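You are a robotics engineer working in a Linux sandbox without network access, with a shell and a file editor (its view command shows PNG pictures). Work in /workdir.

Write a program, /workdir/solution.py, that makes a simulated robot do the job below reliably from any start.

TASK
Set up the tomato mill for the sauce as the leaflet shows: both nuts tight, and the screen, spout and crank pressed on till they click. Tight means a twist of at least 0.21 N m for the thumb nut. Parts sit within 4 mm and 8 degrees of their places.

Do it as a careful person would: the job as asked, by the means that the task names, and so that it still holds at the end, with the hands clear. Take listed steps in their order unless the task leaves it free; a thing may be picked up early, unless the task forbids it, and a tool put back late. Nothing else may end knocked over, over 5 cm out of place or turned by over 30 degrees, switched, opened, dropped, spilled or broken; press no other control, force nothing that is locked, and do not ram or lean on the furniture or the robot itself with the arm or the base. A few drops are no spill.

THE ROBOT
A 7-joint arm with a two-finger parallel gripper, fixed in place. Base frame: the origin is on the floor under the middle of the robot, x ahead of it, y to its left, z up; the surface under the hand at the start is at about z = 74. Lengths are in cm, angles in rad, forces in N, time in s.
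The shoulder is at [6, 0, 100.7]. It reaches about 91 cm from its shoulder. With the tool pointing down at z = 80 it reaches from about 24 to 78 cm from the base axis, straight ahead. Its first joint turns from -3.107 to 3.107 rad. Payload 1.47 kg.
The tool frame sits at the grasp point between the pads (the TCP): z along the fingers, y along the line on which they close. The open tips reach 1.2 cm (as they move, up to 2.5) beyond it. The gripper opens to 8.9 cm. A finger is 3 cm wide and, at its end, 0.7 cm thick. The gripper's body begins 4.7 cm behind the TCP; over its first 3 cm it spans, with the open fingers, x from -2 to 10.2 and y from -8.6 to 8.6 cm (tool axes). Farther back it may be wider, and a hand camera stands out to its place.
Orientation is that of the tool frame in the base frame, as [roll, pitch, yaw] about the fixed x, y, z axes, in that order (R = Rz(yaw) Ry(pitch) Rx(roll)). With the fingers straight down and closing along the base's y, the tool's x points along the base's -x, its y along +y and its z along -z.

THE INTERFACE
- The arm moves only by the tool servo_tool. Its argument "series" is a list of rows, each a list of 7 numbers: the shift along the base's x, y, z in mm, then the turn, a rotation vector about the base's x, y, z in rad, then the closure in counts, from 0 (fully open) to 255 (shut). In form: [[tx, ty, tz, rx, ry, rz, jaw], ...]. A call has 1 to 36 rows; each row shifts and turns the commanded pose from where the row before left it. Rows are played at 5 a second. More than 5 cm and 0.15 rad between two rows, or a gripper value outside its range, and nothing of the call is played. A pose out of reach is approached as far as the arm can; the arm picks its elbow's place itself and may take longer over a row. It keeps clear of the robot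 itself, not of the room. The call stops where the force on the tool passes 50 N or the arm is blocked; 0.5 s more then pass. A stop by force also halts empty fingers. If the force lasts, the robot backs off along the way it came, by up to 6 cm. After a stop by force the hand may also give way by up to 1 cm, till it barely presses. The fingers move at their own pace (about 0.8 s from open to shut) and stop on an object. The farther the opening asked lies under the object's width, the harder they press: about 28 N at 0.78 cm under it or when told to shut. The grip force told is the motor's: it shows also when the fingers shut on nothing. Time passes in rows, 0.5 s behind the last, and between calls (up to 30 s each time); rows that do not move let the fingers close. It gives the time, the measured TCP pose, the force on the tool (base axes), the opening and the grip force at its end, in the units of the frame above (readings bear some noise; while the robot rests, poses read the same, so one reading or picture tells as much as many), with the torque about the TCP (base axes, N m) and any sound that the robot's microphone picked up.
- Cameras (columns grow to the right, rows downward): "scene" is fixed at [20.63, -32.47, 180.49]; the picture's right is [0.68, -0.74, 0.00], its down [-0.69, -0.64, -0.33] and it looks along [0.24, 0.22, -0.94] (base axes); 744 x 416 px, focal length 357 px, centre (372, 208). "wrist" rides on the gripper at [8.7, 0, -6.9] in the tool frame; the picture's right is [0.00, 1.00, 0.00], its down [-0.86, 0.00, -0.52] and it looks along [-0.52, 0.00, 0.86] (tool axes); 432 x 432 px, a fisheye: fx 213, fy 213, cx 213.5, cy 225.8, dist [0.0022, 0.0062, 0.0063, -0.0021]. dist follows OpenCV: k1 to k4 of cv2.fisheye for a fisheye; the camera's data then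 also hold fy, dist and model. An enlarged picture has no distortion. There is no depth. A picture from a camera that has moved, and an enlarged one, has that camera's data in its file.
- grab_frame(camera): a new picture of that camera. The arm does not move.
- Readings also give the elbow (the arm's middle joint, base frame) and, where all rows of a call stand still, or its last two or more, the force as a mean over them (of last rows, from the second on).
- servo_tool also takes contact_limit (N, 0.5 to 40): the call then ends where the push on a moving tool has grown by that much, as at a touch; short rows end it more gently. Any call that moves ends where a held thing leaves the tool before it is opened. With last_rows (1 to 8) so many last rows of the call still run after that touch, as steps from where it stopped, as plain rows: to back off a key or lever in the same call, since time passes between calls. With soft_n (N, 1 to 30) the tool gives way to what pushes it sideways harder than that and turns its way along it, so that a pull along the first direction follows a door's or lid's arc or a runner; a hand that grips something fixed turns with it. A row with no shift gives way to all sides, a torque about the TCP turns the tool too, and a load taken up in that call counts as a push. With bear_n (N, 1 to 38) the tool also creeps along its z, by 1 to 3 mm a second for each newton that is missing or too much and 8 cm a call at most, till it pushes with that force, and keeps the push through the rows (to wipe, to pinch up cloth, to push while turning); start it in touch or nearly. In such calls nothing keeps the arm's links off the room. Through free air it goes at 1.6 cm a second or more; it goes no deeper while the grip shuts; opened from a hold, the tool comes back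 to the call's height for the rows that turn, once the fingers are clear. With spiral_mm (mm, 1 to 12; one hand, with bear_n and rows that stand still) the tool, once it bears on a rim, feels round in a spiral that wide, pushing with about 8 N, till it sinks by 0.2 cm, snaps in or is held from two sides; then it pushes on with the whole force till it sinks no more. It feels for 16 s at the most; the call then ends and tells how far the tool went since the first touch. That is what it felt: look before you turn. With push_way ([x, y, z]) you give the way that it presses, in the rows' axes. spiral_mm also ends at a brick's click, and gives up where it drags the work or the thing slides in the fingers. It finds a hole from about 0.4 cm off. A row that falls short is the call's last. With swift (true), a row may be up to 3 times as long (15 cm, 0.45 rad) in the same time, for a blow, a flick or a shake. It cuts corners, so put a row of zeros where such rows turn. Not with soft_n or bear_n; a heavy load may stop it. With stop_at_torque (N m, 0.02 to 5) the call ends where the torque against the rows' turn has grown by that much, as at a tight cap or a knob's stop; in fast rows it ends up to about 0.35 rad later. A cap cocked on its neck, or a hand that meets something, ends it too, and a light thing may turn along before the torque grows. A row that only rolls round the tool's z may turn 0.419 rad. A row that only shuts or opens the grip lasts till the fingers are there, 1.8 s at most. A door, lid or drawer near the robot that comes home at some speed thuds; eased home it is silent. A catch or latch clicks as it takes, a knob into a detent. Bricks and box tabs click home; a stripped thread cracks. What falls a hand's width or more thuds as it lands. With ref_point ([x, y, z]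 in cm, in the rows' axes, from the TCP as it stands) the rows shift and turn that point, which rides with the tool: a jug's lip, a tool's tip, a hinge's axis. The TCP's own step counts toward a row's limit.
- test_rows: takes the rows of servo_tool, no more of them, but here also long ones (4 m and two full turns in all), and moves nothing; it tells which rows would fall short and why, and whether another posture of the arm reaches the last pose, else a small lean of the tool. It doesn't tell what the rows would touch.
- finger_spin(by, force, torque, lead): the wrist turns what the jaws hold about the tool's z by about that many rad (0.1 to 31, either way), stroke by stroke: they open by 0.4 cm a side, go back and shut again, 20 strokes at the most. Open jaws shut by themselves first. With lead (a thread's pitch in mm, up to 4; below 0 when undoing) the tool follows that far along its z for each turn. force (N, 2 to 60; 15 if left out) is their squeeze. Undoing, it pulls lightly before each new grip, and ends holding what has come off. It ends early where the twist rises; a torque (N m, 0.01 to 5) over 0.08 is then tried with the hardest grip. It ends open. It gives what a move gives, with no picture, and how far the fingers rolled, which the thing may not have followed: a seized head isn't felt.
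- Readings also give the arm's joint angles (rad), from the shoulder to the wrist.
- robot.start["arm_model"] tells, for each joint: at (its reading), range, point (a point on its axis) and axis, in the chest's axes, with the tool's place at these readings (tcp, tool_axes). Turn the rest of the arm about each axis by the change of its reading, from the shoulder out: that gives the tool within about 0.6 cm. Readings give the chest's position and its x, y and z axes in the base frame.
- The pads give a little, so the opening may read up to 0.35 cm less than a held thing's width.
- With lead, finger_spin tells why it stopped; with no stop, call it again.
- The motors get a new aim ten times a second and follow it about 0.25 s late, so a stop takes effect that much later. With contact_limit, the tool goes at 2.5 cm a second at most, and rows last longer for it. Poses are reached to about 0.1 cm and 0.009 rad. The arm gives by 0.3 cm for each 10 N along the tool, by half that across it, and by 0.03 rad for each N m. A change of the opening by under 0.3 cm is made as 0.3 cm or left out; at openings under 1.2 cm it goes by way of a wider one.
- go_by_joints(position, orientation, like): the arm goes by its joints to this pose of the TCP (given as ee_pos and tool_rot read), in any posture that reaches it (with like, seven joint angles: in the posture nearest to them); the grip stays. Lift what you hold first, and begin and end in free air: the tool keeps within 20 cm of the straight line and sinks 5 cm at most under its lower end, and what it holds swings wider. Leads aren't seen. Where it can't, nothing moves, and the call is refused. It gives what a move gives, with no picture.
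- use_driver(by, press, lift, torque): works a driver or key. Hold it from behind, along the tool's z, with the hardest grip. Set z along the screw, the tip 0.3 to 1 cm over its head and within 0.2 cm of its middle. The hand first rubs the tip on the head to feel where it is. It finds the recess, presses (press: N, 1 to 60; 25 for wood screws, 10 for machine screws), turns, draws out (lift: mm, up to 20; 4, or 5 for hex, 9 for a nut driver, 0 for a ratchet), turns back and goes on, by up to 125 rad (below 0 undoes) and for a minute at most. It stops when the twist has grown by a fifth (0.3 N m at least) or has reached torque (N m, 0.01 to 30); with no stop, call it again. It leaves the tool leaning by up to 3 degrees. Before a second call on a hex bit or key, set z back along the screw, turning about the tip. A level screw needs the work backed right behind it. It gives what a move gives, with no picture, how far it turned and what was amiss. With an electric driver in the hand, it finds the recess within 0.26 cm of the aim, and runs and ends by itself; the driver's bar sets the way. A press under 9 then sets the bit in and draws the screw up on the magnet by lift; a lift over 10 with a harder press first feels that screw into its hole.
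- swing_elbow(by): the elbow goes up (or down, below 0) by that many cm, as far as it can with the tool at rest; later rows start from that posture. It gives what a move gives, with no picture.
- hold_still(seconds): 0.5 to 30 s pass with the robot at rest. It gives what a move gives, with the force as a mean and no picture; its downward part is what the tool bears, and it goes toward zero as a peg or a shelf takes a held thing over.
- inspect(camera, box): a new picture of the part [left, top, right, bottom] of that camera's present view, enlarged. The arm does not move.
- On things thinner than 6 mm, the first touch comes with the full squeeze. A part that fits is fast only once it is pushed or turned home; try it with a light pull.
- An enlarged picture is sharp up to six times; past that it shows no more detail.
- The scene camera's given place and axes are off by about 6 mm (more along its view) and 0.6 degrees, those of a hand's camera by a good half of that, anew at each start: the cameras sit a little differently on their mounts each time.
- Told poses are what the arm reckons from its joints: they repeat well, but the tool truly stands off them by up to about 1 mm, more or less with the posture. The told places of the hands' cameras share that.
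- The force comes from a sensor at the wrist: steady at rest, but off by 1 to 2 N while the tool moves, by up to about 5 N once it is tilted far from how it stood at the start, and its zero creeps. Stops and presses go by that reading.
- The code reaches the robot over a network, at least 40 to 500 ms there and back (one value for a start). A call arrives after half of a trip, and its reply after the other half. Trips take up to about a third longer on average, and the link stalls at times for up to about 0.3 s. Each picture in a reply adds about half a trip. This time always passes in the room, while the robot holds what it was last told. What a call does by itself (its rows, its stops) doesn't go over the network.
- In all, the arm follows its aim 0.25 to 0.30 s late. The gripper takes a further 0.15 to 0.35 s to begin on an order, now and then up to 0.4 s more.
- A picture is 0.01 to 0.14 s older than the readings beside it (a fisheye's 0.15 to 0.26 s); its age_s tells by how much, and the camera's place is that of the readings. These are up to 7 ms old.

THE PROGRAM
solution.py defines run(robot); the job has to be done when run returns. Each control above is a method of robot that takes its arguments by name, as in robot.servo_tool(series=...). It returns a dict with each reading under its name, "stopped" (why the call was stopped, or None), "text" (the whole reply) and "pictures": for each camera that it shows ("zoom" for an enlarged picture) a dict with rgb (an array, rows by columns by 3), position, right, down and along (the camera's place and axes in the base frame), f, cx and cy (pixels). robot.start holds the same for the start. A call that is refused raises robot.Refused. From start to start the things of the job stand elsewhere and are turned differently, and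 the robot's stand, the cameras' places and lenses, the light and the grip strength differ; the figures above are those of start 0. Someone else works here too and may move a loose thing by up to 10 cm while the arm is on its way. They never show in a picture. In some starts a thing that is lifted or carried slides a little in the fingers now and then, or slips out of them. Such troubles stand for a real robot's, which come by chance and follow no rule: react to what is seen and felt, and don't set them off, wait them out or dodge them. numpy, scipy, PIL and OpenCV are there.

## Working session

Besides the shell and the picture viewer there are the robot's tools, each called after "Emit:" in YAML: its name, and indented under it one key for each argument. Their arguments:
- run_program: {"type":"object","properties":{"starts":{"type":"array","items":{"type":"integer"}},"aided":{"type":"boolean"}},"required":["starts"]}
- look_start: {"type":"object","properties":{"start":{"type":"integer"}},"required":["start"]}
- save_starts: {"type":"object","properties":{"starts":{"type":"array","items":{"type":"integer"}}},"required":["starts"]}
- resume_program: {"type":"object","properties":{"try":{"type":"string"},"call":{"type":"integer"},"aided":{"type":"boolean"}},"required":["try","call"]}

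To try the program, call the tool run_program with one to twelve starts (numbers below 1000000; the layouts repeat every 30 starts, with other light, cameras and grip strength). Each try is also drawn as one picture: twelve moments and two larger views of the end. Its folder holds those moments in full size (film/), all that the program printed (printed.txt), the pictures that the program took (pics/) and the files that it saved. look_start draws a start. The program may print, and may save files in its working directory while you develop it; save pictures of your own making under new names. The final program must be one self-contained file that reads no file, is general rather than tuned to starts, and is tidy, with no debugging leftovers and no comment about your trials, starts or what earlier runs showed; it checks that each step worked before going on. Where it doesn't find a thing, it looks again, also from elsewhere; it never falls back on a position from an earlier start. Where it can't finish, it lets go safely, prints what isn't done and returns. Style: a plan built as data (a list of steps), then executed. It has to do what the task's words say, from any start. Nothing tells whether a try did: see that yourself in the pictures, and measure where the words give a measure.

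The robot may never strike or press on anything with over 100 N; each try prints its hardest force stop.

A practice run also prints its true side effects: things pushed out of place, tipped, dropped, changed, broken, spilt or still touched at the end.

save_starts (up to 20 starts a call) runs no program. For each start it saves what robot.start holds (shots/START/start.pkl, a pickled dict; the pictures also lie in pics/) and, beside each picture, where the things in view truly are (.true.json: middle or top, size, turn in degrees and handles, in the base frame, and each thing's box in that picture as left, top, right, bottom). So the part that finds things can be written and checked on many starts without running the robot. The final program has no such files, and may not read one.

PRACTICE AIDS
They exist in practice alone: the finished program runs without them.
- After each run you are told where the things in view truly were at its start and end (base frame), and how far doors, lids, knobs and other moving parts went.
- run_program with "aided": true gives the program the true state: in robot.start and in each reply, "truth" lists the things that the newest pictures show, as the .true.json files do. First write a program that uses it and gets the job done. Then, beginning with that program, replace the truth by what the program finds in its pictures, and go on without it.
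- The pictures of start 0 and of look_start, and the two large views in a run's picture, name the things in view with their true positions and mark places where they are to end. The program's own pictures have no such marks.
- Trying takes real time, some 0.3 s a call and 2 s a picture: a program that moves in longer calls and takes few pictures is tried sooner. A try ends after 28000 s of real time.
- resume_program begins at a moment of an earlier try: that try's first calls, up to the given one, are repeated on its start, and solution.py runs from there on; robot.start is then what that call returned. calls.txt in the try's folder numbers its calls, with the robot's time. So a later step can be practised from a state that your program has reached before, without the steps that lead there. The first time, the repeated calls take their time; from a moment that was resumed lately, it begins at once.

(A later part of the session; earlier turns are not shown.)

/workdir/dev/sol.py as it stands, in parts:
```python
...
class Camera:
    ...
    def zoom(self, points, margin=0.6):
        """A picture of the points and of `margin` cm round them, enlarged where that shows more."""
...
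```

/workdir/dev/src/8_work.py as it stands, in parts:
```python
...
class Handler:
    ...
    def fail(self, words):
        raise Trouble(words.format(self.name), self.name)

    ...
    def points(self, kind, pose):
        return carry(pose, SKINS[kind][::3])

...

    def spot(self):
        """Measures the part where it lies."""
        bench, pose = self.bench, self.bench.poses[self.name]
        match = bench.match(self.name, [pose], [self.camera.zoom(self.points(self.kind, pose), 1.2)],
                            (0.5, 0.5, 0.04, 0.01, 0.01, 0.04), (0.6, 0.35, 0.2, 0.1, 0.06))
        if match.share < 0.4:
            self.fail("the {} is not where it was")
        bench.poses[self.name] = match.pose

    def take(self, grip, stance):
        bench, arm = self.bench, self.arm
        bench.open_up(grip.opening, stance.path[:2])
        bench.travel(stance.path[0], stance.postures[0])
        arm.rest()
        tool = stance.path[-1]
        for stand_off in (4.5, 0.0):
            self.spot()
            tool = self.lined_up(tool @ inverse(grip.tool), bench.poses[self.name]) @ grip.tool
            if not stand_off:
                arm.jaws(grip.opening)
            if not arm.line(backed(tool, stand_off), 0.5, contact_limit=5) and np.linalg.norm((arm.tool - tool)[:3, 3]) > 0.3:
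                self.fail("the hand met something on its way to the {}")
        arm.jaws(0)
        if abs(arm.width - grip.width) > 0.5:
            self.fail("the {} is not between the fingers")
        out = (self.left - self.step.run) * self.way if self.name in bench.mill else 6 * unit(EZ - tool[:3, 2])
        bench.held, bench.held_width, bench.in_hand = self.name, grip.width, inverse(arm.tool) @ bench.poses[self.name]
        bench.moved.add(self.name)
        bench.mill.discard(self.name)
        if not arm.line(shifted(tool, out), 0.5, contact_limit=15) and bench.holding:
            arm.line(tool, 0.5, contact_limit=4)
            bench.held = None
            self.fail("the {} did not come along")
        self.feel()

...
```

```bash
cd /workdir/dev; cat src/4_arm.py src/5_bench.py
```

```text
# ---------------------------------------------------------------- the arm

class Trouble(Exception):
    """Something did not go as planned, maybe with a certain part."""

    def __init__(self, words, part=None):
        super().__init__(words)
        self.part = part


class Hopeless(Exception):
    """All that the program can try has been tried."""


class Chain:
    """The arm's kinematics, for choosing postures and for seeing ahead where the tool will pass."""

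    def __init__(self, start):
        model = start["arm_model"]
        chest = frame(start["chest position"], squared(start["chest axes"]))
        self.zero = np.array(model["at"])
        self.low, self.high = np.transpose(model["range"])
        self.points = carry(chest, model["point"])
        self.axes = unit(model["axis"]) @ chest[:3, :3].T
        self.tool = chest @ frame(model["tcp"], squared(model["tool_axes"]))
        self.shoulder, elbow, wrist, flange = self.points[[1, 3, 5, 6]]
        self.hand = (self.tool[:3, 3] - wrist) @ self.axes[6]
        self.reach = np.linalg.norm([elbow - self.shoulder, wrist - elbow, cross(flange - wrist, self.axes[6])], axis=1).sum()

    def forward(self, joints):
        """The tool's pose, and a point and the direction of each joint's axis."""
        axes, place, lines = np.eye(3), np.zeros(3), []
        for point, axis, angle in zip(self.points, self.axes, joints - self.zero):
            lines.append((axes @ point + place, axes @ axis))
            axes = axes @ turn(axis * angle)
            place = lines[-1][0] - axes @ point
        return (frame(place, axes) @ self.tool, *np.swapaxes(lines, 0, 1))

    def solve(self, goal, seed=None, swing=0.0):
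        """A posture that reaches the goal with room to spare, or None. `swing` sets the elbow aside."""
        out = goal[:3, 3] - self.hand * goal[:3, 2] - self.shoulder
        if np.linalg.norm(out) > self.reach:
            return None
        joints = np.array([np.arctan2(out[1], out[0]), 0, swing, 1.7, 0, 1.3, 0] if seed is None else seed, float)
        rest = swing if seed is None else seed[2]
        for i in range(40):
            pose, points, axes = self.forward(joints)
            error = np.r_[(goal[:3, 3] - pose[:3, 3]) / 30, cv2.Rodrigues(goal[:3, :3] @ pose[:3, :3].T)[0].ravel()]
            if i > 5 and np.linalg.norm(error) < 1e-3:
                joints[6] = wrap(joints[6])
                inside = ((joints > self.low + 0.15) & (joints < self.high - 0.15)).all()
                return joints if inside and joints[3] > 0.6 else None
            slopes = np.vstack([np.cross(axes, pose[:3, 3] - points).T / 30, axes.T])
            back = slopes.T @ np.linalg.inv(slopes @ slopes.T + 1e-3 * np.eye(6))
            wish = np.array([0, 0, rest - joints[2], 0, -0.2 * joints[4], 0, 0]) * (i < 8)
            step = back @ (error - slopes @ wish) + wish
            joints += step / max(1, abs(step[:6]).max() / 0.5)
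            joints[:6] = np.clip(joints[:6], self.low[:6], self.high[:6])
        return None

    def follow(self, goals):
        """Postures for poses that the tool is to pass on short straight ways, or None."""
        for swing in (0.0, 0.6, -0.6):
            postures = [self.solve(goals[0], swing=swing)]
            for goal in goals[1:]:
                if postures[-1] is not None:
                    postures.append(self.solve(goal, postures[-1]))
            if postures[-1] is not None and np.ptp(postures, axis=0).max() < 1.5:
                return postures
        return None


class Arm:
    """The robot's controls in terms of poses. `aim` is the commanded pose, `tool` the measured one."""

    def __init__(self, robot):
        self.robot, self.chain = robot, Chain(robot.start)
        self.counts, self.clicks = 0, 0
        self.aim = self.note(robot.start).copy()

    def note(self, reply):
        self.reply = reply
        self.tool = frame(reply["ee_pos"], Rotation.from_euler("xyz", reply["tool_rot"]).as_matrix())
        self.joints, self.width = np.array(reply["joint angles"]), reply["gripper_width"]
        self.force, self.torque = np.array(reply["force"]), np.array(reply["torque"])
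        self.listen(reply)
        return self.tool

    def listen(self, reply):
        """Counts the fits that are heard to take or to come apart."""
        heard = "".join(line for line in reply["text"].splitlines() if line.startswith("heard"))
        self.clicks += heard.count("click") + heard.count("snap") - heard.count("pop")
        return reply

    def play(self, rows, **limits):
        """Plays rows of (shift, turn) that all go one way; tells whether they ran to their end."""
        series = [[*map(float, 10 * row[:3]), *map(float, row[3:]), self.counts] for row in rows]
        self.note(self.robot.servo_tool(series=series, **limits))
        way = np.sum(rows, 0)
        if self.reply["stopped"] and "contact_limit" in limits:
            way = way * ((self.tool - self.aim)[:3, 3] @ way[:3]) / (way[:3] @ way[:3])
        self.aim = frame(self.aim[:3, 3] + way[:3], turn(way[3:]) @ self.aim[:3, :3])
        if set(limits) - {"contact_limit"} or (self.reply["stopped"] and not limits):
            self.aim = self.tool
        return not self.reply["stopped"]

    def line(self, goal, pace=2.0, **limits):
        """Goes straight to the goal, `pace` cm a row; tells whether it got there."""
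        way = np.r_[goal[:3, 3] - self.aim[:3, 3], turn_of(goal[:3, :3] @ self.aim[:3, :3].T)]
        count = int(max(np.linalg.norm(way[:3]) / pace, np.linalg.norm(way[3:]) / 0.1)) + 1
        return all(self.play([way / count] * min(36, count - done), **limits) for done in range(0, count, 36))

    def set_jaws(self, width):
        """The opening for the next rows."""
        self.counts = int(np.clip(round((WIDEST - width) / 0.035), 0, 255))

    def jaws(self, width):
        self.set_jaws(width)
        self.play([np.zeros(6)])

    def strokes(self, count, angle, opening, torque):
        """Opens, rolls back, shuts and rolls on, `count` times; tells whether the twist stayed under the limit."""
        series = []
        for width, rows, roll in ((opening, 3, -angle), (0, 4, angle)) * count:
            self.set_jaws(width)
            series += [[0.0] * 6 + [self.counts]] + [[0, 0, 0, *map(float, self.aim[:3, 2] * roll / rows), self.counts]] * rows
        self.note(self.robot.servo_tool(series=series, stop_at_torque=torque))
        if self.reply["stopped"]:
            self.aim = self.tool
        return not self.reply["stopped"]

    def swing(self, goal, posture, short=False):
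        """Goes by the joints, in short legs where that is refused; tells whether it got there."""
        axes = goal[:3, :3]
        angles = np.arctan2(axes[2, 1], axes[2, 2]), -np.arcsin(np.clip(axes[2, 0], -1, 1)), heading(goal)
        try:
            self.note(self.robot.go_by_joints(position=goal[:3, 3].tolist(), orientation=list(map(float, angles)),
                                              like=posture.tolist()))
        except self.robot.Refused:
            if short:
                return self.line(goal)
            legs = np.linspace(self.joints, posture, int(abs(posture - self.joints).max() / 0.3) + 2)[1:-1]
            return all(self.swing(self.chain.forward(leg)[0], leg, True) for leg in legs) and self.swing(goal, posture, True)
        self.aim = self.tool if self.reply["stopped"] else goal
        return not self.reply["stopped"]

    def rest(self):
        self.note(self.robot.hold_still(seconds=0.5))


class Camera:
    """The camera on the hand. Its place is reckoned from the tool's, so that eye and hand share their errors."""

    def __init__(self, arm):
        self.arm, first = arm, arm.robot.start["pictures"]["wrist"]
        self.mount = inverse(arm.tool) @ frame(first["position"], squared([first["right"], first["down"], first["along"]]))
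        self.lens = self.developed(first)

    def developed(self, data):
        return Picture(data, self.arm.tool @ self.mount, (hand_shape(self.arm.width), self.arm.tool))

    def wide(self):
        return self.developed(self.arm.listen(self.arm.robot.grab_frame(camera="wrist"))["pictures"]["wrist"])

    def zoom(self, points, margin=0.6):
        """A picture of the points and of `margin` cm round them, enlarged where that shows more."""
        view = self.lens.taken_from(self.arm.tool @ self.mount)
        pixels = np.clip(view.project(points), 0, view.size)
        low, high = pixels.min(0), pixels.max(0)
        half = max((high - low).max() / 2 + margin * view.scale(points.mean(0)), view.size[0] / 12)
        if half > 0.33 * view.size[0]:
            return self.wide()
        middle = np.clip((low + high) / 2, half, view.size - half)
        box = [int(v) for v in (*(middle - half), *(middle + half))]
        return self.developed(self.arm.listen(self.arm.robot.inspect(camera="wrist", box=box))["pictures"]["zoom"])
# ---------------------------------------------------------------- the bench

DOWN = np.diag([1.0, -1.0, -1.0])
OVER_LOOSE_THINGS = TABLE + 13
LONGEST_SWING = np.array([1.2] * 6 + [3.0])
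DETOURS = [(-2, 0), (-4, 0), (-7, 0), (0, 5), (0, -5), (3, 0), (-4, 9), (-4, -9), (-10, 0), (6, 0), (2, 12), (2, -12), (-14, 0)]


def kind_of(name):
    return name.split()[-1]


class Bench:
    """Knows where the things are and takes the hand about among them."""

    def __init__(self, robot):
        self.arm = Arm(robot)
        self.camera = Camera(self.arm)
        self.poses, self.mill, self.moved = {}, {"base"}, set()
        self.held, self.in_hand, self.held_width = None, None, 0.0

    @property
    def holding(self):
        return bool(self.held) and self.arm.width > 0.5 * self.held_width

    def holder_of(self, name):
        """The holder on which the part still lies, or None."""
        return next((holder for holder, parts in CRADLED.items() if name in parts and name not in self.moved), None)

    @property
    def loose(self):
        """The parts that stand on the bare table."""
        return [name for name in self.poses if name not in (*self.mill, *CRADLED, "leaflet", self.held) and not self.holder_of(name)]

    def group(self, name):
        """The thing with all that still lies on it, as (kind, pose in the group)."""
        return [(kind_of(name), np.eye(4)), *(item for item in CRADLED.get(name, {}).items() if item[0] not in self.moved)]

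    def bodies(self, without=()):
        return [(kind_of(name), pose) for name, pose in self.poses.items() if name not in without]

    def cloud(self, without=()):
        return np.vstack([np.empty((0, 3))] + [carry(pose, SKINS[kind]) for kind, pose in self.bodies(without)])

    def in_area(self, points, margin=0.0):
        places = carry(inverse(self.poses["base"]), points)[..., :2]
        return ((places > WORK_AREA[0] + margin) & (places < WORK_AREA[1] - margin)).all(-1)

    def match(self, name, guesses, pictures, slack, reaches):
        """The best fit of the thing from any of the guesses; `slack` is in level axes with the thing's heading.
        The worm may have rolled any way."""
        rolls = np.arange(6) * np.pi / 3 if name == "worm" else [0]
        return max((fit(self.group(name), pose @ frame(axes=turn(EX * roll)), pictures, np.add(slack, (0, 0, 0, len(rolls) > 1, 0, 0)),
                        upright(*pose[:3, 3], heading(pose)), reaches, self.bodies([name]))
                    for pose, roll in product(guesses, rolls)), key=share_of)

    def hides(self, point, tool):
        """Whether the mill hides the point from the camera with the tool in that pose."""
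        eye = (tool @ self.camera.mount)[:3, 3]
        backs = ((SHAPES[kind_of(name)], inverse(self.poses[name])) for name in self.mill if name != "base")
        return any(shape.hides(carry(back, [point]), carry(back, eye), 0.3)[0] for shape, back in backs)

    def azimuth(self, point):
        out = point - self.arm.chain.shoulder
        return np.arctan2(out[1], out[0])

    def load(self):
        """Points on the fingertips and on what they hold, in the tool frame."""
        tips = np.array([(0, 0, tip_reach(self.arm.width))])
        return np.vstack([tips, carry(self.in_hand, SKINS[kind_of(self.held)][::5])]) if self.held else tips

    def open_up(self, least, tools=()):
        """Opens the fingers, for a freer view, as far as there is room here and in those poses."""
        cloud, widths = self.cloud(), [width for width in (WIDEST, 7.0, 5.0) if width > least]
        self.arm.jaws(next((width for width in widths if min(hand_room(tool, width, cloud) for tool in (self.arm.tool, *tools)) > 1.2), least))

    def raised(self, tool, level):
        """Poses over this one with all of the load above the level, the plainest first."""
        sideways, leaning = turn(EZ * self.azimuth(tool[:3, 3])), bool(tool[2, 2] > -0.98)
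        for righting in (0.0, 0.6)[:1 + leaning]:
            pose = frame(tool[:3, 3], turn(righting * cross(tool[:3, 2], -EZ)) @ tool[:3, :3])
            rise = max(0.0, level - carry(pose, self.load())[:, 2].min())
            slant = rise * tool[:3, 2] * (1, 1, 0) / min(tool[2, 2], -0.7)
            for shift in [np.zeros(3)] + [slant] * leaning + [sideways @ (x, y, 0) for x, y in DETOURS]:
                yield shifted(pose, shift + rise * EZ)

    def route(self, goal, posture):
        """Postures that lead to the goal, over raised waypoints where the direct way is not clear."""
        arm, cloud, load = self.arm, self.cloud([self.held]), self.load()
        tree = cKDTree(cloud)

        def room(tool):
            return min(hand_room(tool, arm.width, cloud), tree.query(carry(tool, load), distance_upper_bound=3)[0].min())

        ends, end_rooms = np.array([arm.tool[:3, 3], goal[:3, 3]]), np.array([room(arm.tool), room(goal)])

        def clear(first, last, care):
            for joints in np.linspace(first, last, int(abs(last - first).max() / 0.06) + 4)[1:-1]:
                tool = arm.chain.forward(joints)[0]
                off = tool[:3, 3] - ends
                floor = OVER_LOOSE_THINGS - 4 + 2 * care - 2 * max(0.0, 8 - np.hypot(*off.T[:2]).min())
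                wanted = min(2.0, *(0.8 * end_rooms + 0.15 * np.linalg.norm(off, axis=1)))
                if carry(tool, load)[:, 2].min() < floor or room(tool) < min(wanted, care * wanted):
                    return False
            return True

        def way_out(tool, joints, level, care):
            if carry(tool, load)[:, 2].min() > level - 0.3:
                return joints
            others = (arm.chain.solve(pose, joints) for pose in self.raised(tool, level))
            return next((other for other in others
                         if other is not None and abs(other[6] - joints[6]) < 1.5 and clear(joints, other, care)), None)

        for care, level in product((1.0, 0.4), (0, *(OVER_LOOSE_THINGS + np.arange(1, 32, 5)))):
            first, last = way_out(arm.tool, arm.joints, level, care), way_out(goal, posture, level, care)
            if first is not None and last is not None and clear(first, last, care):
                DBGROUTE.append((care, level))  #DBG
                return [first, last, posture]
        raise Trouble("there is no clear way for the hand")

    def travel(self, goal, posture):
        arm = self.arm
        route = [arm.joints, *self.route(goal, posture)]
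        stops = [joints for first, last in zip(route, route[1:]) if last is not first
                 for joints in np.linspace(first, last, int((abs(last - first) / LONGEST_SWING).max()) + 2)[1:]]
        for joints in stops:
            if not arm.swing(goal if joints is stops[-1] else arm.chain.forward(joints)[0], joints):
                raise Trouble(f"the arm was stopped on its way: {arm.reply['stopped']}")

    def vantage(self, point, distance, yaw, tilt=0.0):
        """The tool pose from which the camera, on the side `yaw` of the hand, looks at the point.
        With a tilt of 0 the tool is upright, with 0.54 the camera looks straight down."""
        axes = turn(EZ * yaw) @ turn(EY * -tilt) @ DOWN
        mount = self.camera.mount
        return frame(point - axes @ (mount[:3, 3] + distance * mount[:3, 2]), axes)

    def visit(self, tools):
        """Goes to the first of the poses that is in reach and in free air; tells whether there was one."""
        cloud = self.cloud([self.held])
        for tool in tools:
            postures = self.arm.chain.follow([tool])
            if postures and hand_room(tool, self.arm.width, cloud) > 2.5:
                self.travel(tool, postures[0])
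                self.arm.rest()
                return True
        return False
```

```bash
cd /workdir/dev; cat src/6_survey.py src/7_grip.py; cat build.py
```

```text
# ---------------------------------------------------------------- finding the things

LEVEL, ANYHOW = (1, 1, 0.05, 0, 0, 0.1), (1, 1, 0.5, 0.08, 0.08, 0.15)


def calibrate(bench, pose):
    """Fits the base and the camera's mounting together to pictures from all round."""
    pictures = []
    for side, x, distance, tilt in ((-2.6, 0, 22, 0), (-1.6, 20, 32, 0.45), (-0.9, -2, 30, -0.1), (0, 0, 22, 0), (0.7, 18, 28, 0),
                                    (1.5, -2, 32, 0.45), (2.5, 0, 22, 0)):
        point = carry(pose, (x, 0, 3))
        if bench.visit(bench.vantage(point, distance + more, bench.azimuth(point) + side, tilt) for more in (0, 4, -4)):
            pictures.append(bench.camera.zoom(carry(pose, SKINS["base"])))
    match = fit(bench.group("base"), pose, pictures, (1, 1, 0.02, 0.001, 0.001, 0.05), reaches=np.geomspace(1.2, 0.08, 10),
                camera_slack=(0.4, 0.4, 0.6, 0.008, 0.008, 0.008))
    if len(pictures) < 5 or match.share < 0.5:
        return False
    bench.camera.mount = bench.camera.mount @ match.fix
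    bench.poses.update(base=match.pose, leaflet=match.pose @ LEAFLET)
    return True


def find_base(bench):
    shoulder = bench.arm.chain.shoulder

    def in_reach(places):
        return abs(np.linalg.norm(places[..., :2] - shoulder[:2], axis=-1) - 55) < 25

    for azimuth in (None, 0.3, -0.5, 1.1, -1.3, 1.9):
        if azimuth is not None:
            point = np.r_[shoulder[:2], TABLE] + 42 * turn(EZ * azimuth) @ EX
            bench.visit([bench.vantage(point, 48, azimuth, 0.54)])
        for score, pose in seek(LOOKS["base"][0], bench.group("base"), shoulder, 90, in_reach, [bench.camera.wide()], most=2):
            middle = carry(pose, (9, 0, 3))
            views = (bench.vantage(middle, 42, bench.azimuth(middle) + side, 0.3) for side in (-1.5, 1.5, 0))
            if score < 0.15 or not bench.visit(views):
                continue
            match = fit(bench.group("base"), pose, [bench.camera.zoom(carry(pose, SKINS["base"]), 3.0)],
                        (2, 2, 0.3, 0.005, 0.005, 0.1), reaches=(2.0, 1.5, 1.0, 0.7, 0.5, 0.3, 0.2))
            if match.share > 0.45:
                bench.poses.update(base=match.pose, leaflet=match.pose @ LEAFLET)
                if calibrate(bench, upright(*match.pose[:2, 3], TABLE, heading(match.pose))):
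                    return
    raise Hopeless("the mill's base was not found")


def free_ground(bench, level):
    """Tells which places lie on the work area and are not taken by a known thing that reaches over the level."""
    cloud = bench.cloud()
    taken = cKDTree(cloud[cloud[:, 2] > level, :2])

    def allowed(places):
        free = bench.in_area(places)
        free[free] = taken.query(places[free][:, :2], distance_upper_bound=1.0)[0] > 0.9
        return free
    return allowed


def overview(bench, points, sides, distance=44):
    """Wide pictures straight down on the points."""
    return [bench.camera.wide() for point in points
            if bench.visit(bench.vantage(point, distance, bench.azimuth(point) + side, 0.5) for side in sides)]


def middle_of(name, pose):
    return carry(pose, SKINS[kind_of(name)].mean(0))


def confirm(bench, name, leads):
    """Takes a close look at places where the thing may be, each with a list of poses, till it is seen beyond doubt.
    Records the best match, if that is good enough. A thing that has moved is looked at from two sides."""
    members, moved, best = bench.group(name), name in bench.moved, Match(None, 0.5, None)
    for guesses in leads:
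        points = np.vstack([carry(pose @ place, SKINS[kind][::3]) for pose in guesses for kind, place in members])
        middle, pictures = points.mean(0), []
        for side in (1.2, -1.2, 0):
            views = (bench.vantage(middle, distance, bench.azimuth(middle) + side, tilt)
                     for distance, tilt in product((32, 38), (0.25, 0.55)))
            if len(pictures) <= moved and bench.visit(views):
                pictures.append(bench.camera.zoom(points, 2.0))
        best = max(best, bench.match(name, guesses, pictures, ANYHOW if moved else LEVEL, (0.9, 0.6, 0.4, 0.25, 0.15)), key=share_of)
        if best.share > 0.6:
            break
    if best.pose is not None:
        bench.poses.update({name: best.pose, **{part: best.pose @ place for part, place in members[1:]}})
    return best.pose is not None


def search(bench, name, centre, radius, pictures):
    """Follows up the places where the pictures may show the thing; tells whether it was found.
    One that has moved may have toppled, or have landed on something low."""
    moved, leads = name in bench.moved, []
    allowed = free_ground(bench, TABLE + 1.8 if moved else 0)
    scored = [item for look in LOOKS[kind_of(name)][:None if moved else 1]
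              for item in seek(look, bench.group(name), centre, radius, allowed, pictures)]
    poses = [pose for score, pose in sorted(scored, key=lambda item: -item[0]) if score > 0.12]
    while poses:
        near = [apart(middle_of(name, pose), middle_of(name, poses[0])) < 3 for pose in poses]
        guesses = list(compress(poses, near)) + [spun(poses[0], np.pi)] * (name == "housing")
        leads.append([shifted(pose, rise * EZ) for rise in (0, 1.3, 2.6)[:None if moved else 1] for pose in guesses])
        poses = list(compress(poses, np.logical_not(near)))
    return confirm(bench, name, leads)


def survey(bench, names):
    """Finds the named things anywhere on the work area, from other sides if need be."""
    base = bench.poses["base"]
    for sides, stations in (((0, 0.5, -0.5), ((-30, -8), (3, -8), (36, -8))),
                            ((1.6, -1.6), ((-36, 5), (-14, -14), (20, -14), (42, 0))),
                            ((-1.6, 1.6), ((-42, -10), (-22, 10), (3, -16), (8, 12), (36, 8)))):
        pictures = overview(bench, carry(base, [(x, y, 0) for x, y in stations]), sides)
        names = [name for name in names if not (pictures and search(bench, name, carry(base, (4, 0, 0)), 68, pictures))]
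        if not names:
            return
    raise Hopeless("not found: " + ", ".join(names))


def look_again(bench, name, place=None, others=()):
    """Finds a thing that may have moved: where it was or in the other poses, then round the place, then anywhere."""
    holder, last = bench.holder_of(name), bench.poses.get(name)
    if holder:
        look_again(bench, holder)
        if last is None or apart(last[:3, 3], bench.poses[name][:3, 3]) > 0.6:
            return
    bench.moved.add(name)
    for member in (name, *(part for part, _ in bench.group(name)[1:])):
        bench.poses.pop(member, None)
    if last is not None:
        place = middle_of(name, last) if place is None else place
        if confirm(bench, name, [poses for poses in (others, [last]) if any(apart(middle_of(name, pose), place) < 10 for pose in poses)]):
            return
        pictures = overview(bench, [np.r_[place[:2], TABLE]], (0, 0.8, -0.8), 36)
        if pictures and search(bench, name, place, 14, pictures):
            return
    survey(bench, [name])
# ---------------------------------------------------------------- choosing grips

@dataclass(eq=False)
class Grip:
    """The tool's pose in the part's frame, the width held, the opening to come with, and how much it is shunned."""
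    tool: np.ndarray
    width: float
    opening: float
    cost: float


def grips(point, width, depths, spare=1.6, pitches=(0,), rolls=(0,), yaw=0.0, cost=0.0, back_cost=0.0):
    """Grips from above that close along the part's y, with the tips `depth` past the point.
    The camera is on the side of +x, or, at `back_cost`, on the other."""
    found = []
    for depth, pitch, roll, back in product(depths, pitches, rolls, (0, 1)):
        axes = turn(EZ * yaw) @ turn(EX * roll) @ turn(EY * pitch) @ DOWN @ turn(EZ * np.pi * back)
        found.append(Grip(frame(np.add(point, (depth - tip_reach(width)) * axes[:, 2]), axes), width, min(width + spare, WIDEST),
                          cost + back * back_cost + 2 * abs(depth - depths[0]) + 3 * abs(pitch)))
    return found


LEANS = (0, 0.2, -0.2, 0.4, -0.4)
# The steeply slanted grips serve to set a toppled part right.
GRIPS = {
    "bowl": grips((0, 4.21, 4.96), 0.58, (2.0,), 2.4, LEANS[:3]),
    "cup": grips((0, 0, 4.96), 5.6, (2.2,), 1.8, LEANS[:3]) + grips((0, 2.4, 4.96), 0.8, (2.0,), 1.6, cost=2)
    + grips((0, 0, 3.5), 5.6, (1.0,), 1.8, (0.65, 0.8, 0.95)) + grips((0, 0, 2.2), 5.6, (0.8,), 1.8, (2.2, 2.35, 2.5)),
    "housing": grips(ORIGIN, 5.8, (0.9,), 1.8, LEANS[:3], (0, 0.15, -0.15)),
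    "nut": grips((0, 0, 2), 2.6, (1.65, 1.1), 1.8, LEANS) + grips((0, 0, 1.3), 2.6, (0.1,), 1.8, (0.8, 0.9))
    + grips((0, 0, 0.3), 2.6, (0.62,), 1.8, (2.25, 2.35)),
    "worm": [grip for x, pitches in ((3.9, LEANS[:3]), (4.4, (-0.2, -0.3, -0.4)), (5.0, (-0.3, -0.4)))
             for grip in grips((x, 0, 0), 4.66, (0.9, 0.6), 1.4, pitches, back_cost=2)],
    "screen": grips((1.6, 0, 0), 6.8, (1.0, 0.7), 1.6, LEANS[:3], back_cost=2),
    "spout": [grip for x in (2.1, 2.6) for grip in grips((x, 0, 0), 3.6, (0.7, 0.45, 0.2), 1.4, LEANS, back_cost=2)]
    + grips((2.1, 0, 0), 3.6, (0.6,), 1.4, (0.8, -0.8)),
    "bush": grips((-0.8, 0, 0), 2.2, (0.42,), 1.4, yaw=np.pi, back_cost=2)
    + grips((-0.45, 0, -1.2), 2.2, (0.0,), 1.4, (-0.8,)) + grips((-0.72, 0, -0.26), 2.2, (0.0,), 1.4, (-0.5,)),
    "crank": [grip for lean, down, depths in ((1.05, 3.5, (0.7, 0.1)), (0.92, 3.8, (0.7, 0.0)), (0.79, 4.15, (0.7, -0.1)),
                                              (1.56, 3.8, (0.5,)), (1.8, 3.8, (0.3,)))
              for grip in grips((-1.58, 0, -down), 0.44, depths, 1.2, (-lean,), yaw=np.pi / 2, cost=-3 * lean)],
    "hopper": grips((0, 5.72, 7.4), 0.56, (1.6,), 1.8, (*LEANS[:3], 0.45, -0.45)),
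    "pusher": grips((0, 0, 10.8), 2.38, (2.8,), 2.0, LEANS[:3]) + grips((0, 0, 8.5), 2.38, (0.3,), 2.0, (0.85, 1.0)),
}
SPINS = {"bowl": EZ, "cup": EZ, "nut": EZ, "hopper": EZ, "pusher": EZ, "worm": EX, "screen": EX, "spout": EX, "bush": EX}


@dataclass
class Stance:
    """A tool pose at work, the poses that lead to it, the first of them first, and the postures for those."""
    path: list
    postures: list
    cost: float


def lean_of(tool):
    return np.arccos(np.clip(-tool[2, 2], -1, 1))


def backed(tool, distance):
    return shifted(tool, -distance * tool[:3, 2])


def rolled(tool, angle):
    return tool @ upright(0, 0, 0, angle)


def spins_of(kind, pose, under):
    """The poses that serve as well as this one; a lying part keeps its side `under` roughly down."""
    if kind not in SPINS:
        return [pose]
    axis, down = SPINS[kind], -pose[2, :3]
    if abs(axis @ down) > 0.5:
        angles = np.arange(24) * np.pi / 12
    else:
        angles = np.arctan2(axis @ cross(under, down), cross(axis, under) @ cross(axis, down)) + np.arange(-6, 7) * 0.1
    return [pose @ frame(axes=turn(axis * angle)) for angle in angles]


def best_stance(bench, paths, width, cloud, most=np.inf, drawback=lambda path: 0.0):
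    """Of the tool paths, the one with the best mix of upright hand, room and easy posture."""
    best = Stance([], [], most)
    for cost, path in sorted(((4 * lean_of(path[-1]) ** 2 + drawback(path), path) for path in paths), key=lambda item: item[0]):
        if cost >= best.cost or lean_of(path[-1]) > 1.1:
            break
        near = cloud[np.linalg.norm(cloud - path[-1][:3, 3], axis=1) < 32]
        room = min(hand_room(tool, width, near, 2.0) for tool in path[::-1])
        cost += 0.5 / max(room, 0.01) - 0.25
        postures = room > 0.08 and cost < best.cost and bench.arm.chain.follow([path[0], path[-1]])
        if postures:
            joints = postures[-1]
            cost += 0.5 * abs(joints[2]) + 0.05 * joints[6] ** 2 + 2 * max(0.0, 0.9 - joints[3])
            if cost < best.cost:
                best = Stance(path, postures, cost)
    return best if best.path else None


def approach(tool):
    """The way down to a grip, from where the part is seen well."""
    rise = (OVER_LOOSE_THINGS + 2 - tool[2, 3]) / max(-tool[2, 2], 0.75)
    return [backed(tool, distance) for distance in (rise if rise > 7 else 4.5, 4.0, 1.5, 0.0)]
import glob,sys,re
def source(final=False,extra=None):
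    t='\n\n'.join(open(f).read().rstrip('\n')+'\n' for f in sorted(glob.glob('/workdir/dev/src/[0-8]*.py')))
    if final: return ''.join(l for l in t.splitlines(True) if '#DBG' not in l)
    for f in sorted(glob.glob('/workdir/dev/src/9*.py')): t+='\n\n'+open(f).read()
    if extra: t+='\n\n'+open(extra).read()
    return t
def nodebug(): return source(final=True)
if __name__=='__main__':
    a=sys.argv[1:]
    t=source(final='final' in a,extra=next((x for x in a if x.endswith('.py')),None))
    compile(t,'solution.py','exec'); open('/workdir/solution.py','w').write(t); open("/workdir/dev/sol.py","w").write(source())
```

```bash
cd /workdir/dev; ls ../runs | tail -8; cat src/9_dbg.py | head -80; cat sumry story
```

```text
036_start19
036_start20
036_start21
037_start20
038_start20
039_start20
040_start20
041_start20
# ---- debug harness
import pickle, time, sys, os
np.set_printoptions(precision=2, suppress=True, linewidth=200)
LOG = []; DBGROUTE = []
def log(*a):
    s = ' '.join(f'{x:.3f}' if isinstance(x, (float, np.floating)) else str(x) for x in a)
    with open('log.txt', 'a') as f: f.write(s + '\n')

class Spy:
    def __init__(s, robot, n=0):
        s.r = robot; s.start = robot.start; s.Refused = robot.Refused; s.n = n; s.t0 = time.time(); s.truth = None
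    def __getattr__(s, name):
        f = getattr(s.r, name)
        def call(**k):
            try: r = f(**k)
            except Exception as e:
                log('  REFUSED', name, str(e)[:300]); raise
            s.n += 1
            if 'truth' in r: s.truth = r['truth']
            if name in ('inspect', 'grab_frame'):
                if 'heard' in r['text']: log(f'  #{s.n} {name}', [l for l in r['text'].split('\n') if 'heard' in l])
            else:
                known = ('time_s','ee_pos','tool_rot','force:','torque','gripper_width','grasp_force','joint angles','elbow','chest','joints allow','truth')
                extra = [l for l in r['text'].split('\n') if l.strip() and not l.startswith(known)]
                kk = {a: b for a, b in k.items() if a not in ('series', 'position', 'orientation', 'like')}
                d = np.sum(k['series'], 0)[:3] / 10 if 'series' in k else ''
                log(f"  #{s.n} {name[:5]} t{r['time_s']:.0f} r{time.time()-s.t0:.0f}", d, kk or '', np.array(r['ee_pos']), 'F', np.round(r['force'], 1), 'T', np.array(r['torque']), 'w', r['gripper_width'], r['grasp_force'],
                    np.array(r['joint angles']) if name == 'go_by_joints' else '', ' | '.join(extra)[:400])
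            return r
        return call

def quietly(f):
    def g(self, *a):
        global QUIET
        QUIET = True; FITS.clear()
        try: return f(self, *a)
        finally:
            QUIET = False
            if FITS:
                args, m = max(FITS, key=lambda x: x[1].share); k = len(FITS); record(m, time.time(), FITS[0][0][0], FITS[0][0][1], *args[2:], note=f'n{k} first {FITS[0][1].share:.2f}')
                if isinstance(self, Handler): _truth_log(self.bench, self.name, self.part)
    return g
FITS = []
Handler.measure_held = quietly(Handler.measure_held)
Bench.match = quietly(Bench.match)

def pose_str(p): return f"{p[:3,3]} yaw {np.degrees(heading(p)):.1f}"

def draw(pic, bodies, screens=(), col=(0, 255, 0), im=None, k=1):
    if im is None:
        im = np.ascontiguousarray(pic.rgb[:, :, ::-1].astype(np.uint8))
        if k != 1: im = cv2.resize(im, None, fx=k, fy=k, interpolation=cv2.INTER_CUBIC)
    if bodies:
        pts, _ = pic.outline(bodies, max(0.08, 5 / pic.scale(bodies[0][1][:3, 3])), screens)
        px = pic.project(pts)
        for u, v in px[pic.holds(px)]: cv2.circle(im, (int(round(((u + .5) * k - .5) * 16)), int(round(((v + .5) * k - .5) * 16))), 11, col, -1, cv2.LINE_AA, 4)
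    return im

_fit = fit
NFIT = [0]
def fit(members, pose, pictures, slack, pivot=None, reaches=(0.3, 0.15, 0.08), screens=(), camera_slack=(0,)*6):
    t = time.time()
    m = _fit(members, pose, pictures, slack, pivot, reaches, screens, camera_slack)
    if QUIET: FITS.append(((members, pose, pictures, slack, pivot, reaches, screens, camera_slack), m)); return m
    return record(m, t, members, pose, pictures, slack, pivot, reaches, screens, camera_slack)
def record(m, t, members, pose, pictures, slack, pivot, reaches, screens, camera_slack, note=''):
    NFIT[0] += 1
    pv = frame(pose[:3, 3]) if pivot is None else pivot
    d = twist_of(inverse(pv) @ m.pose @ inverse(pose) @ pv)
    log(f' fit{NFIT[0]}', '+'.join(k for k, _ in members), f'share {m.share:.2f}', pose_str(m.pose), 'moved', d[:3], np.degrees(d[3:]), ('fix ' + str(twist_of(m.fix).round(4).tolist())) if any(camera_slack) else '', note or f'{time.time()-t:.1f}s')
    os.makedirs('fits', exist_ok=True)
    ims = []
    for p in pictures[:4]:
        im = draw(p.taken_from(p.pose @ m.fix), [(k, m.pose @ pl) for k, pl in members], screens)
        cv2.putText(im, f'{NFIT[0]} {members[0][0]} {m.share:.2f}', (3, 14), 0, .5, (0, 255, 255), 1); ims.append(im)
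    pk = [dict({k: v for k, v in vars(p).items() if k not in ('rgb', 'cache', 'hand')}, jpg=cv2.imencode('.jpg', p.rgb.astype(np.uint8), [1, 97, cv2.IMWRITE_JPEG_SAMPLING_FACTOR, cv2.IMWRITE_JPEG_SAMPLING_FACTOR_444])[1], blocks=p.hand[0].blocks, tool=p.hand[1]) for p in pictures]
    pickle.dump(dict(members=members, pose=pose, pictures=pk, slack=slack, pivot=pivot, reaches=reaches, screens=screens, camera_slack=camera_slack, out=m.pose, share=m.share, fix=m.fix), open(f'fits/{NFIT[0]:03d}.pkl', 'wb'))
    if ims: cv2.imwrite(f'fits/{NFIT[0]:03d}.jpg', np.hstack(ims), [1, 88])
    return m
QUIET = False
#!/bin/bash
# one compact line set per run
for d in "$@"; do echo "## $d"; /workdir/dev/lg $d/log.txt | grep -E "CHECK|TWIST.*True|REFUSED|TROUBLE|heard: (pop|thud|crack)|PARKED|DROPPED|REAIM|ALL DONE|spiral" | sed -E 's/CHECK ([a-z ]+) ([0-9.]{4})[0-9]* /\1 \2 /; s/TWIST \[.* ([0-9.]+)\] True/tw \1/; s/.*(#[0-9]+) .*spiral.*/\1 spiral/; s/-?0\.( |\])/0\1/g' | cut -c1-150 | tr '\n' ';'; echo; done
#!/bin/bash
/workdir/dev/lg $1/log.txt | grep -E "DROPPED|TROUBLE|fit[0-9]+ [a-z]+ share|CHECK|heard|PARK|state t|REAIM|spiral" | grep -v "base share" | sed -E 's/ \[.*heard/ heard/; s/ yaw .*//; s/ share//; s/\| stopped.*//' | cut -c1-110 | tr '\n' ';' | sed 's/;DROPPED/\nDROPPED/g'; echo
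```

```bash
cd /workdir/dev; ./lg ../runs/041_start20/log.txt | grep -E "fit(5[4-9]|6[0-9]) |TROUBLE" | cut -c1-170
```

```text
TROUBLE the worm has slipped out of the fingers
TROUBLE the screen has slipped out of the fingers
TROUBLE the spout has slipped out of the fingers
TROUBLE the bush has slipped out of the fingers
TROUBLE the crank has slipped out of the fingers
 fit54 crank share 0.64 [27.39 59.38 74.95] yaw -55.0 moved [-0. -0.02 0.] [0.06 -0.38 -0.08] n1 first 0.64
 fit55 crank share 0.66 [26.83 48.56 87.33] yaw 29.7 moved [0.05 -0.04 -0.23] [-0.09 -0.75 0.3] n14 first 0.66
 fit56 crank share 0.67 [26.76 48.62 75.19] yaw 30.3 moved [-0. 0.02 -0.01] [0.11 -0.06 0.34] n1 first 0.67
 fit57 crank share 0.10 [27.14 48.82 75.19] yaw 31.8 moved [0.42 -0.01 0.] [-0.04 -0.02 1.48] n1 first 0.10
TROUBLE the crank is not where it was
 fit58 crank share 0.13 [25.86 48.71 76.34] yaw 40.2 moved [-0.73 0.54 1.15] [5.85 -4.59 10.05] n1 first 0.13
 fit59 crank share 0.58 [21.14 55.36 75.34] yaw 46.0 moved [-0.29 0.25 0.13] [3.24 4.87 3.83] n3 first 0.55
 fit60 crank share 0.31 [41.41 40.08 74.97] yaw -120.7 moved [-4.1 -6.84 0.24] [-1.5 7.1 179.13] n6 first 0.16
 fit61 crank share 0.22 [24.58 49.07 74.57] yaw -119.9 moved [0.3 0.14 -0.63] [-13.09 -8.16 -0.84] n3 first 0.22
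 fit62 crank share 0.38 [21.09 55.49 75.33] yaw 45.9 moved [0.06 0.13 -0.] [0.5 -0.3 -0.16] n1 first 0.38
TROUBLE the crank is not where it was
 fit63 crank share 0.19 [31.4 56.45 88.89] yaw -15.7 moved [-1.14 0.88 2.41] [-2.83 4.86 14.24] n3 first 0.17
 fit64 crank share 0.60 [21.24 55.4 75.34] yaw 45.5 moved [0.1 -0.04 0.] [-2.99 -6.13 -0.38] n1 first 0.60
 fit65 hopper share 0.75 [70.08 16.4 74.] yaw 2.4 moved [-0.03 0.01 0.02] [-0.04 -0.11 2.32] n1 first 0.75
 fit66 pusher share 0.62 [34.47 38.06 73.97] yaw 0.3 moved [-0.04 -0.03 -0.01] [-0.06 0.05 0.2] n1 first 0.62
 fit67 crank share 0.65 [21.26 55.4 75.24] yaw 45.5 moved [0.01 -0.02 -0.1] [-0.9 -0.74 0.01] n1 first 0.65
 fit68 crank share 0.49 [21.24 55.41 75.24] yaw 45.5 moved [0. 0.02 -0.] [-0.12 0.71 -0.03] n1 first 0.49
 fit69 crank share 0.59 [21.22 55.43 75.23] yaw 45.7 moved [-0.01 0.03 -0.01] [0.28 0.54 0.18] n1 first 0.59
TROUBLE the hopper has slipped out of the fingers
TROUBLE the pusher has slipped out of the fingers
```

```bash
cd /workdir/dev; python3 - <<'E'
p='src/8_work.py'; s=open(p).read()
old=s[s.index('    def spot(self):'):s.index('    def take(self, grip, stance):')]
new='''    def spot(self):
        """Measures the part where it lies; one that has been moved may lie less evenly."""
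        bench, pose = self.bench, self.bench.poses[self.name]
        uneven = np.array([0.04, 0.01, 0.01]) * (3 if self.name in bench.moved else 1)
        match = bench.match(self.name, [pose], [self.camera.zoom(self.points(self.kind, pose), 1.2)],
                            (0.5, 0.5, *uneven, 0.04), (0.6, 0.35, 0.2, 0.1, 0.06))
        if match.share < 0.36:
            self.fail("the {} is not where it was")
        bench.poses[self.name] = match.pose

'''
s=s.replace(old,new); open(p,'w').write(s)
E
python3 build.py; timeout 560 ./dryall "range(30)" 2>&1 | tail -35 | cut -c1-160
```

```text
3 35s crank:  lean 0.64 c2.9 place 3.8 way 0.4 {'parked pusher [-23.  -4.]'} 5s
4 40s near nut:  lean 0.20 c1.7 place 1.0 way 1.0  14s | crank:  lean 0.51 c2.5 place 4.8 way 1.0 {'parked crank [-19.  -8.]', 'parked pusher [  9. -11.]'} 5s
6 35s worm:  lean 0.42 c2.6 place 0.9 way 1.0  7s | crank:  lean 0.51 c2.3 place 4.8 way 0.4 {'parked pusher [  8. -13.]'} 4s
9 27s spout:  lean 0.36 c2.6 place 0.6 way 1.0  5s | crank:  lean 0.64 c2.9 place 4.0 way 0.4  2s
12 22s crank:  lean 0.51 c2.3 place 4.8 way 0.4  2s
14 30s near nut:  lean 0.40 c1.5 place 1.5 way 1.0  12s | crank:  lean 0.51 c2.5 place 4.8 way 1.0 {'parked crank [-11.  -6.]'} 1s
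17 25s crank:  lean 0.51 c2.5 place 4.8 way 1.0 {'parked crank [-10.  -9.]'} 1s
18 22s crank:  lean 0.51 c2.7 place 4.8 way 1.0 {'parked crank [-20. -19.]'} 1s
19 18s crank:  lean 0.51 c2.5 place 4.8 way 1.0 {'parked crank [-15.  -8.]'} 1s
23 24s crank:  lean 0.64 c2.9 place 3.8 way 0.4  2s
24 21s crank:  lean 0.51 c2.3 place 4.8 way 0.4  2s
25 15s crank:  lean 0.51 c2.5 place 4.8 way 1.0 {'parked crank [-15. -12.]'} 1s
26 23s bush:  lean 0.00 c0.9 place 1.8 way 1.0 {'parked pusher [-19.  -2.]'} 2s | crank:  lean 0.51 c3.0 place 4.8 way 0.4 {'parked pusher [-24.  -0.]', 'unreac
27 18s crank:  lean 0.51 c2.5 place 5.0 way 1.0 {'parked crank [-17.  -2.]'} 1s
```

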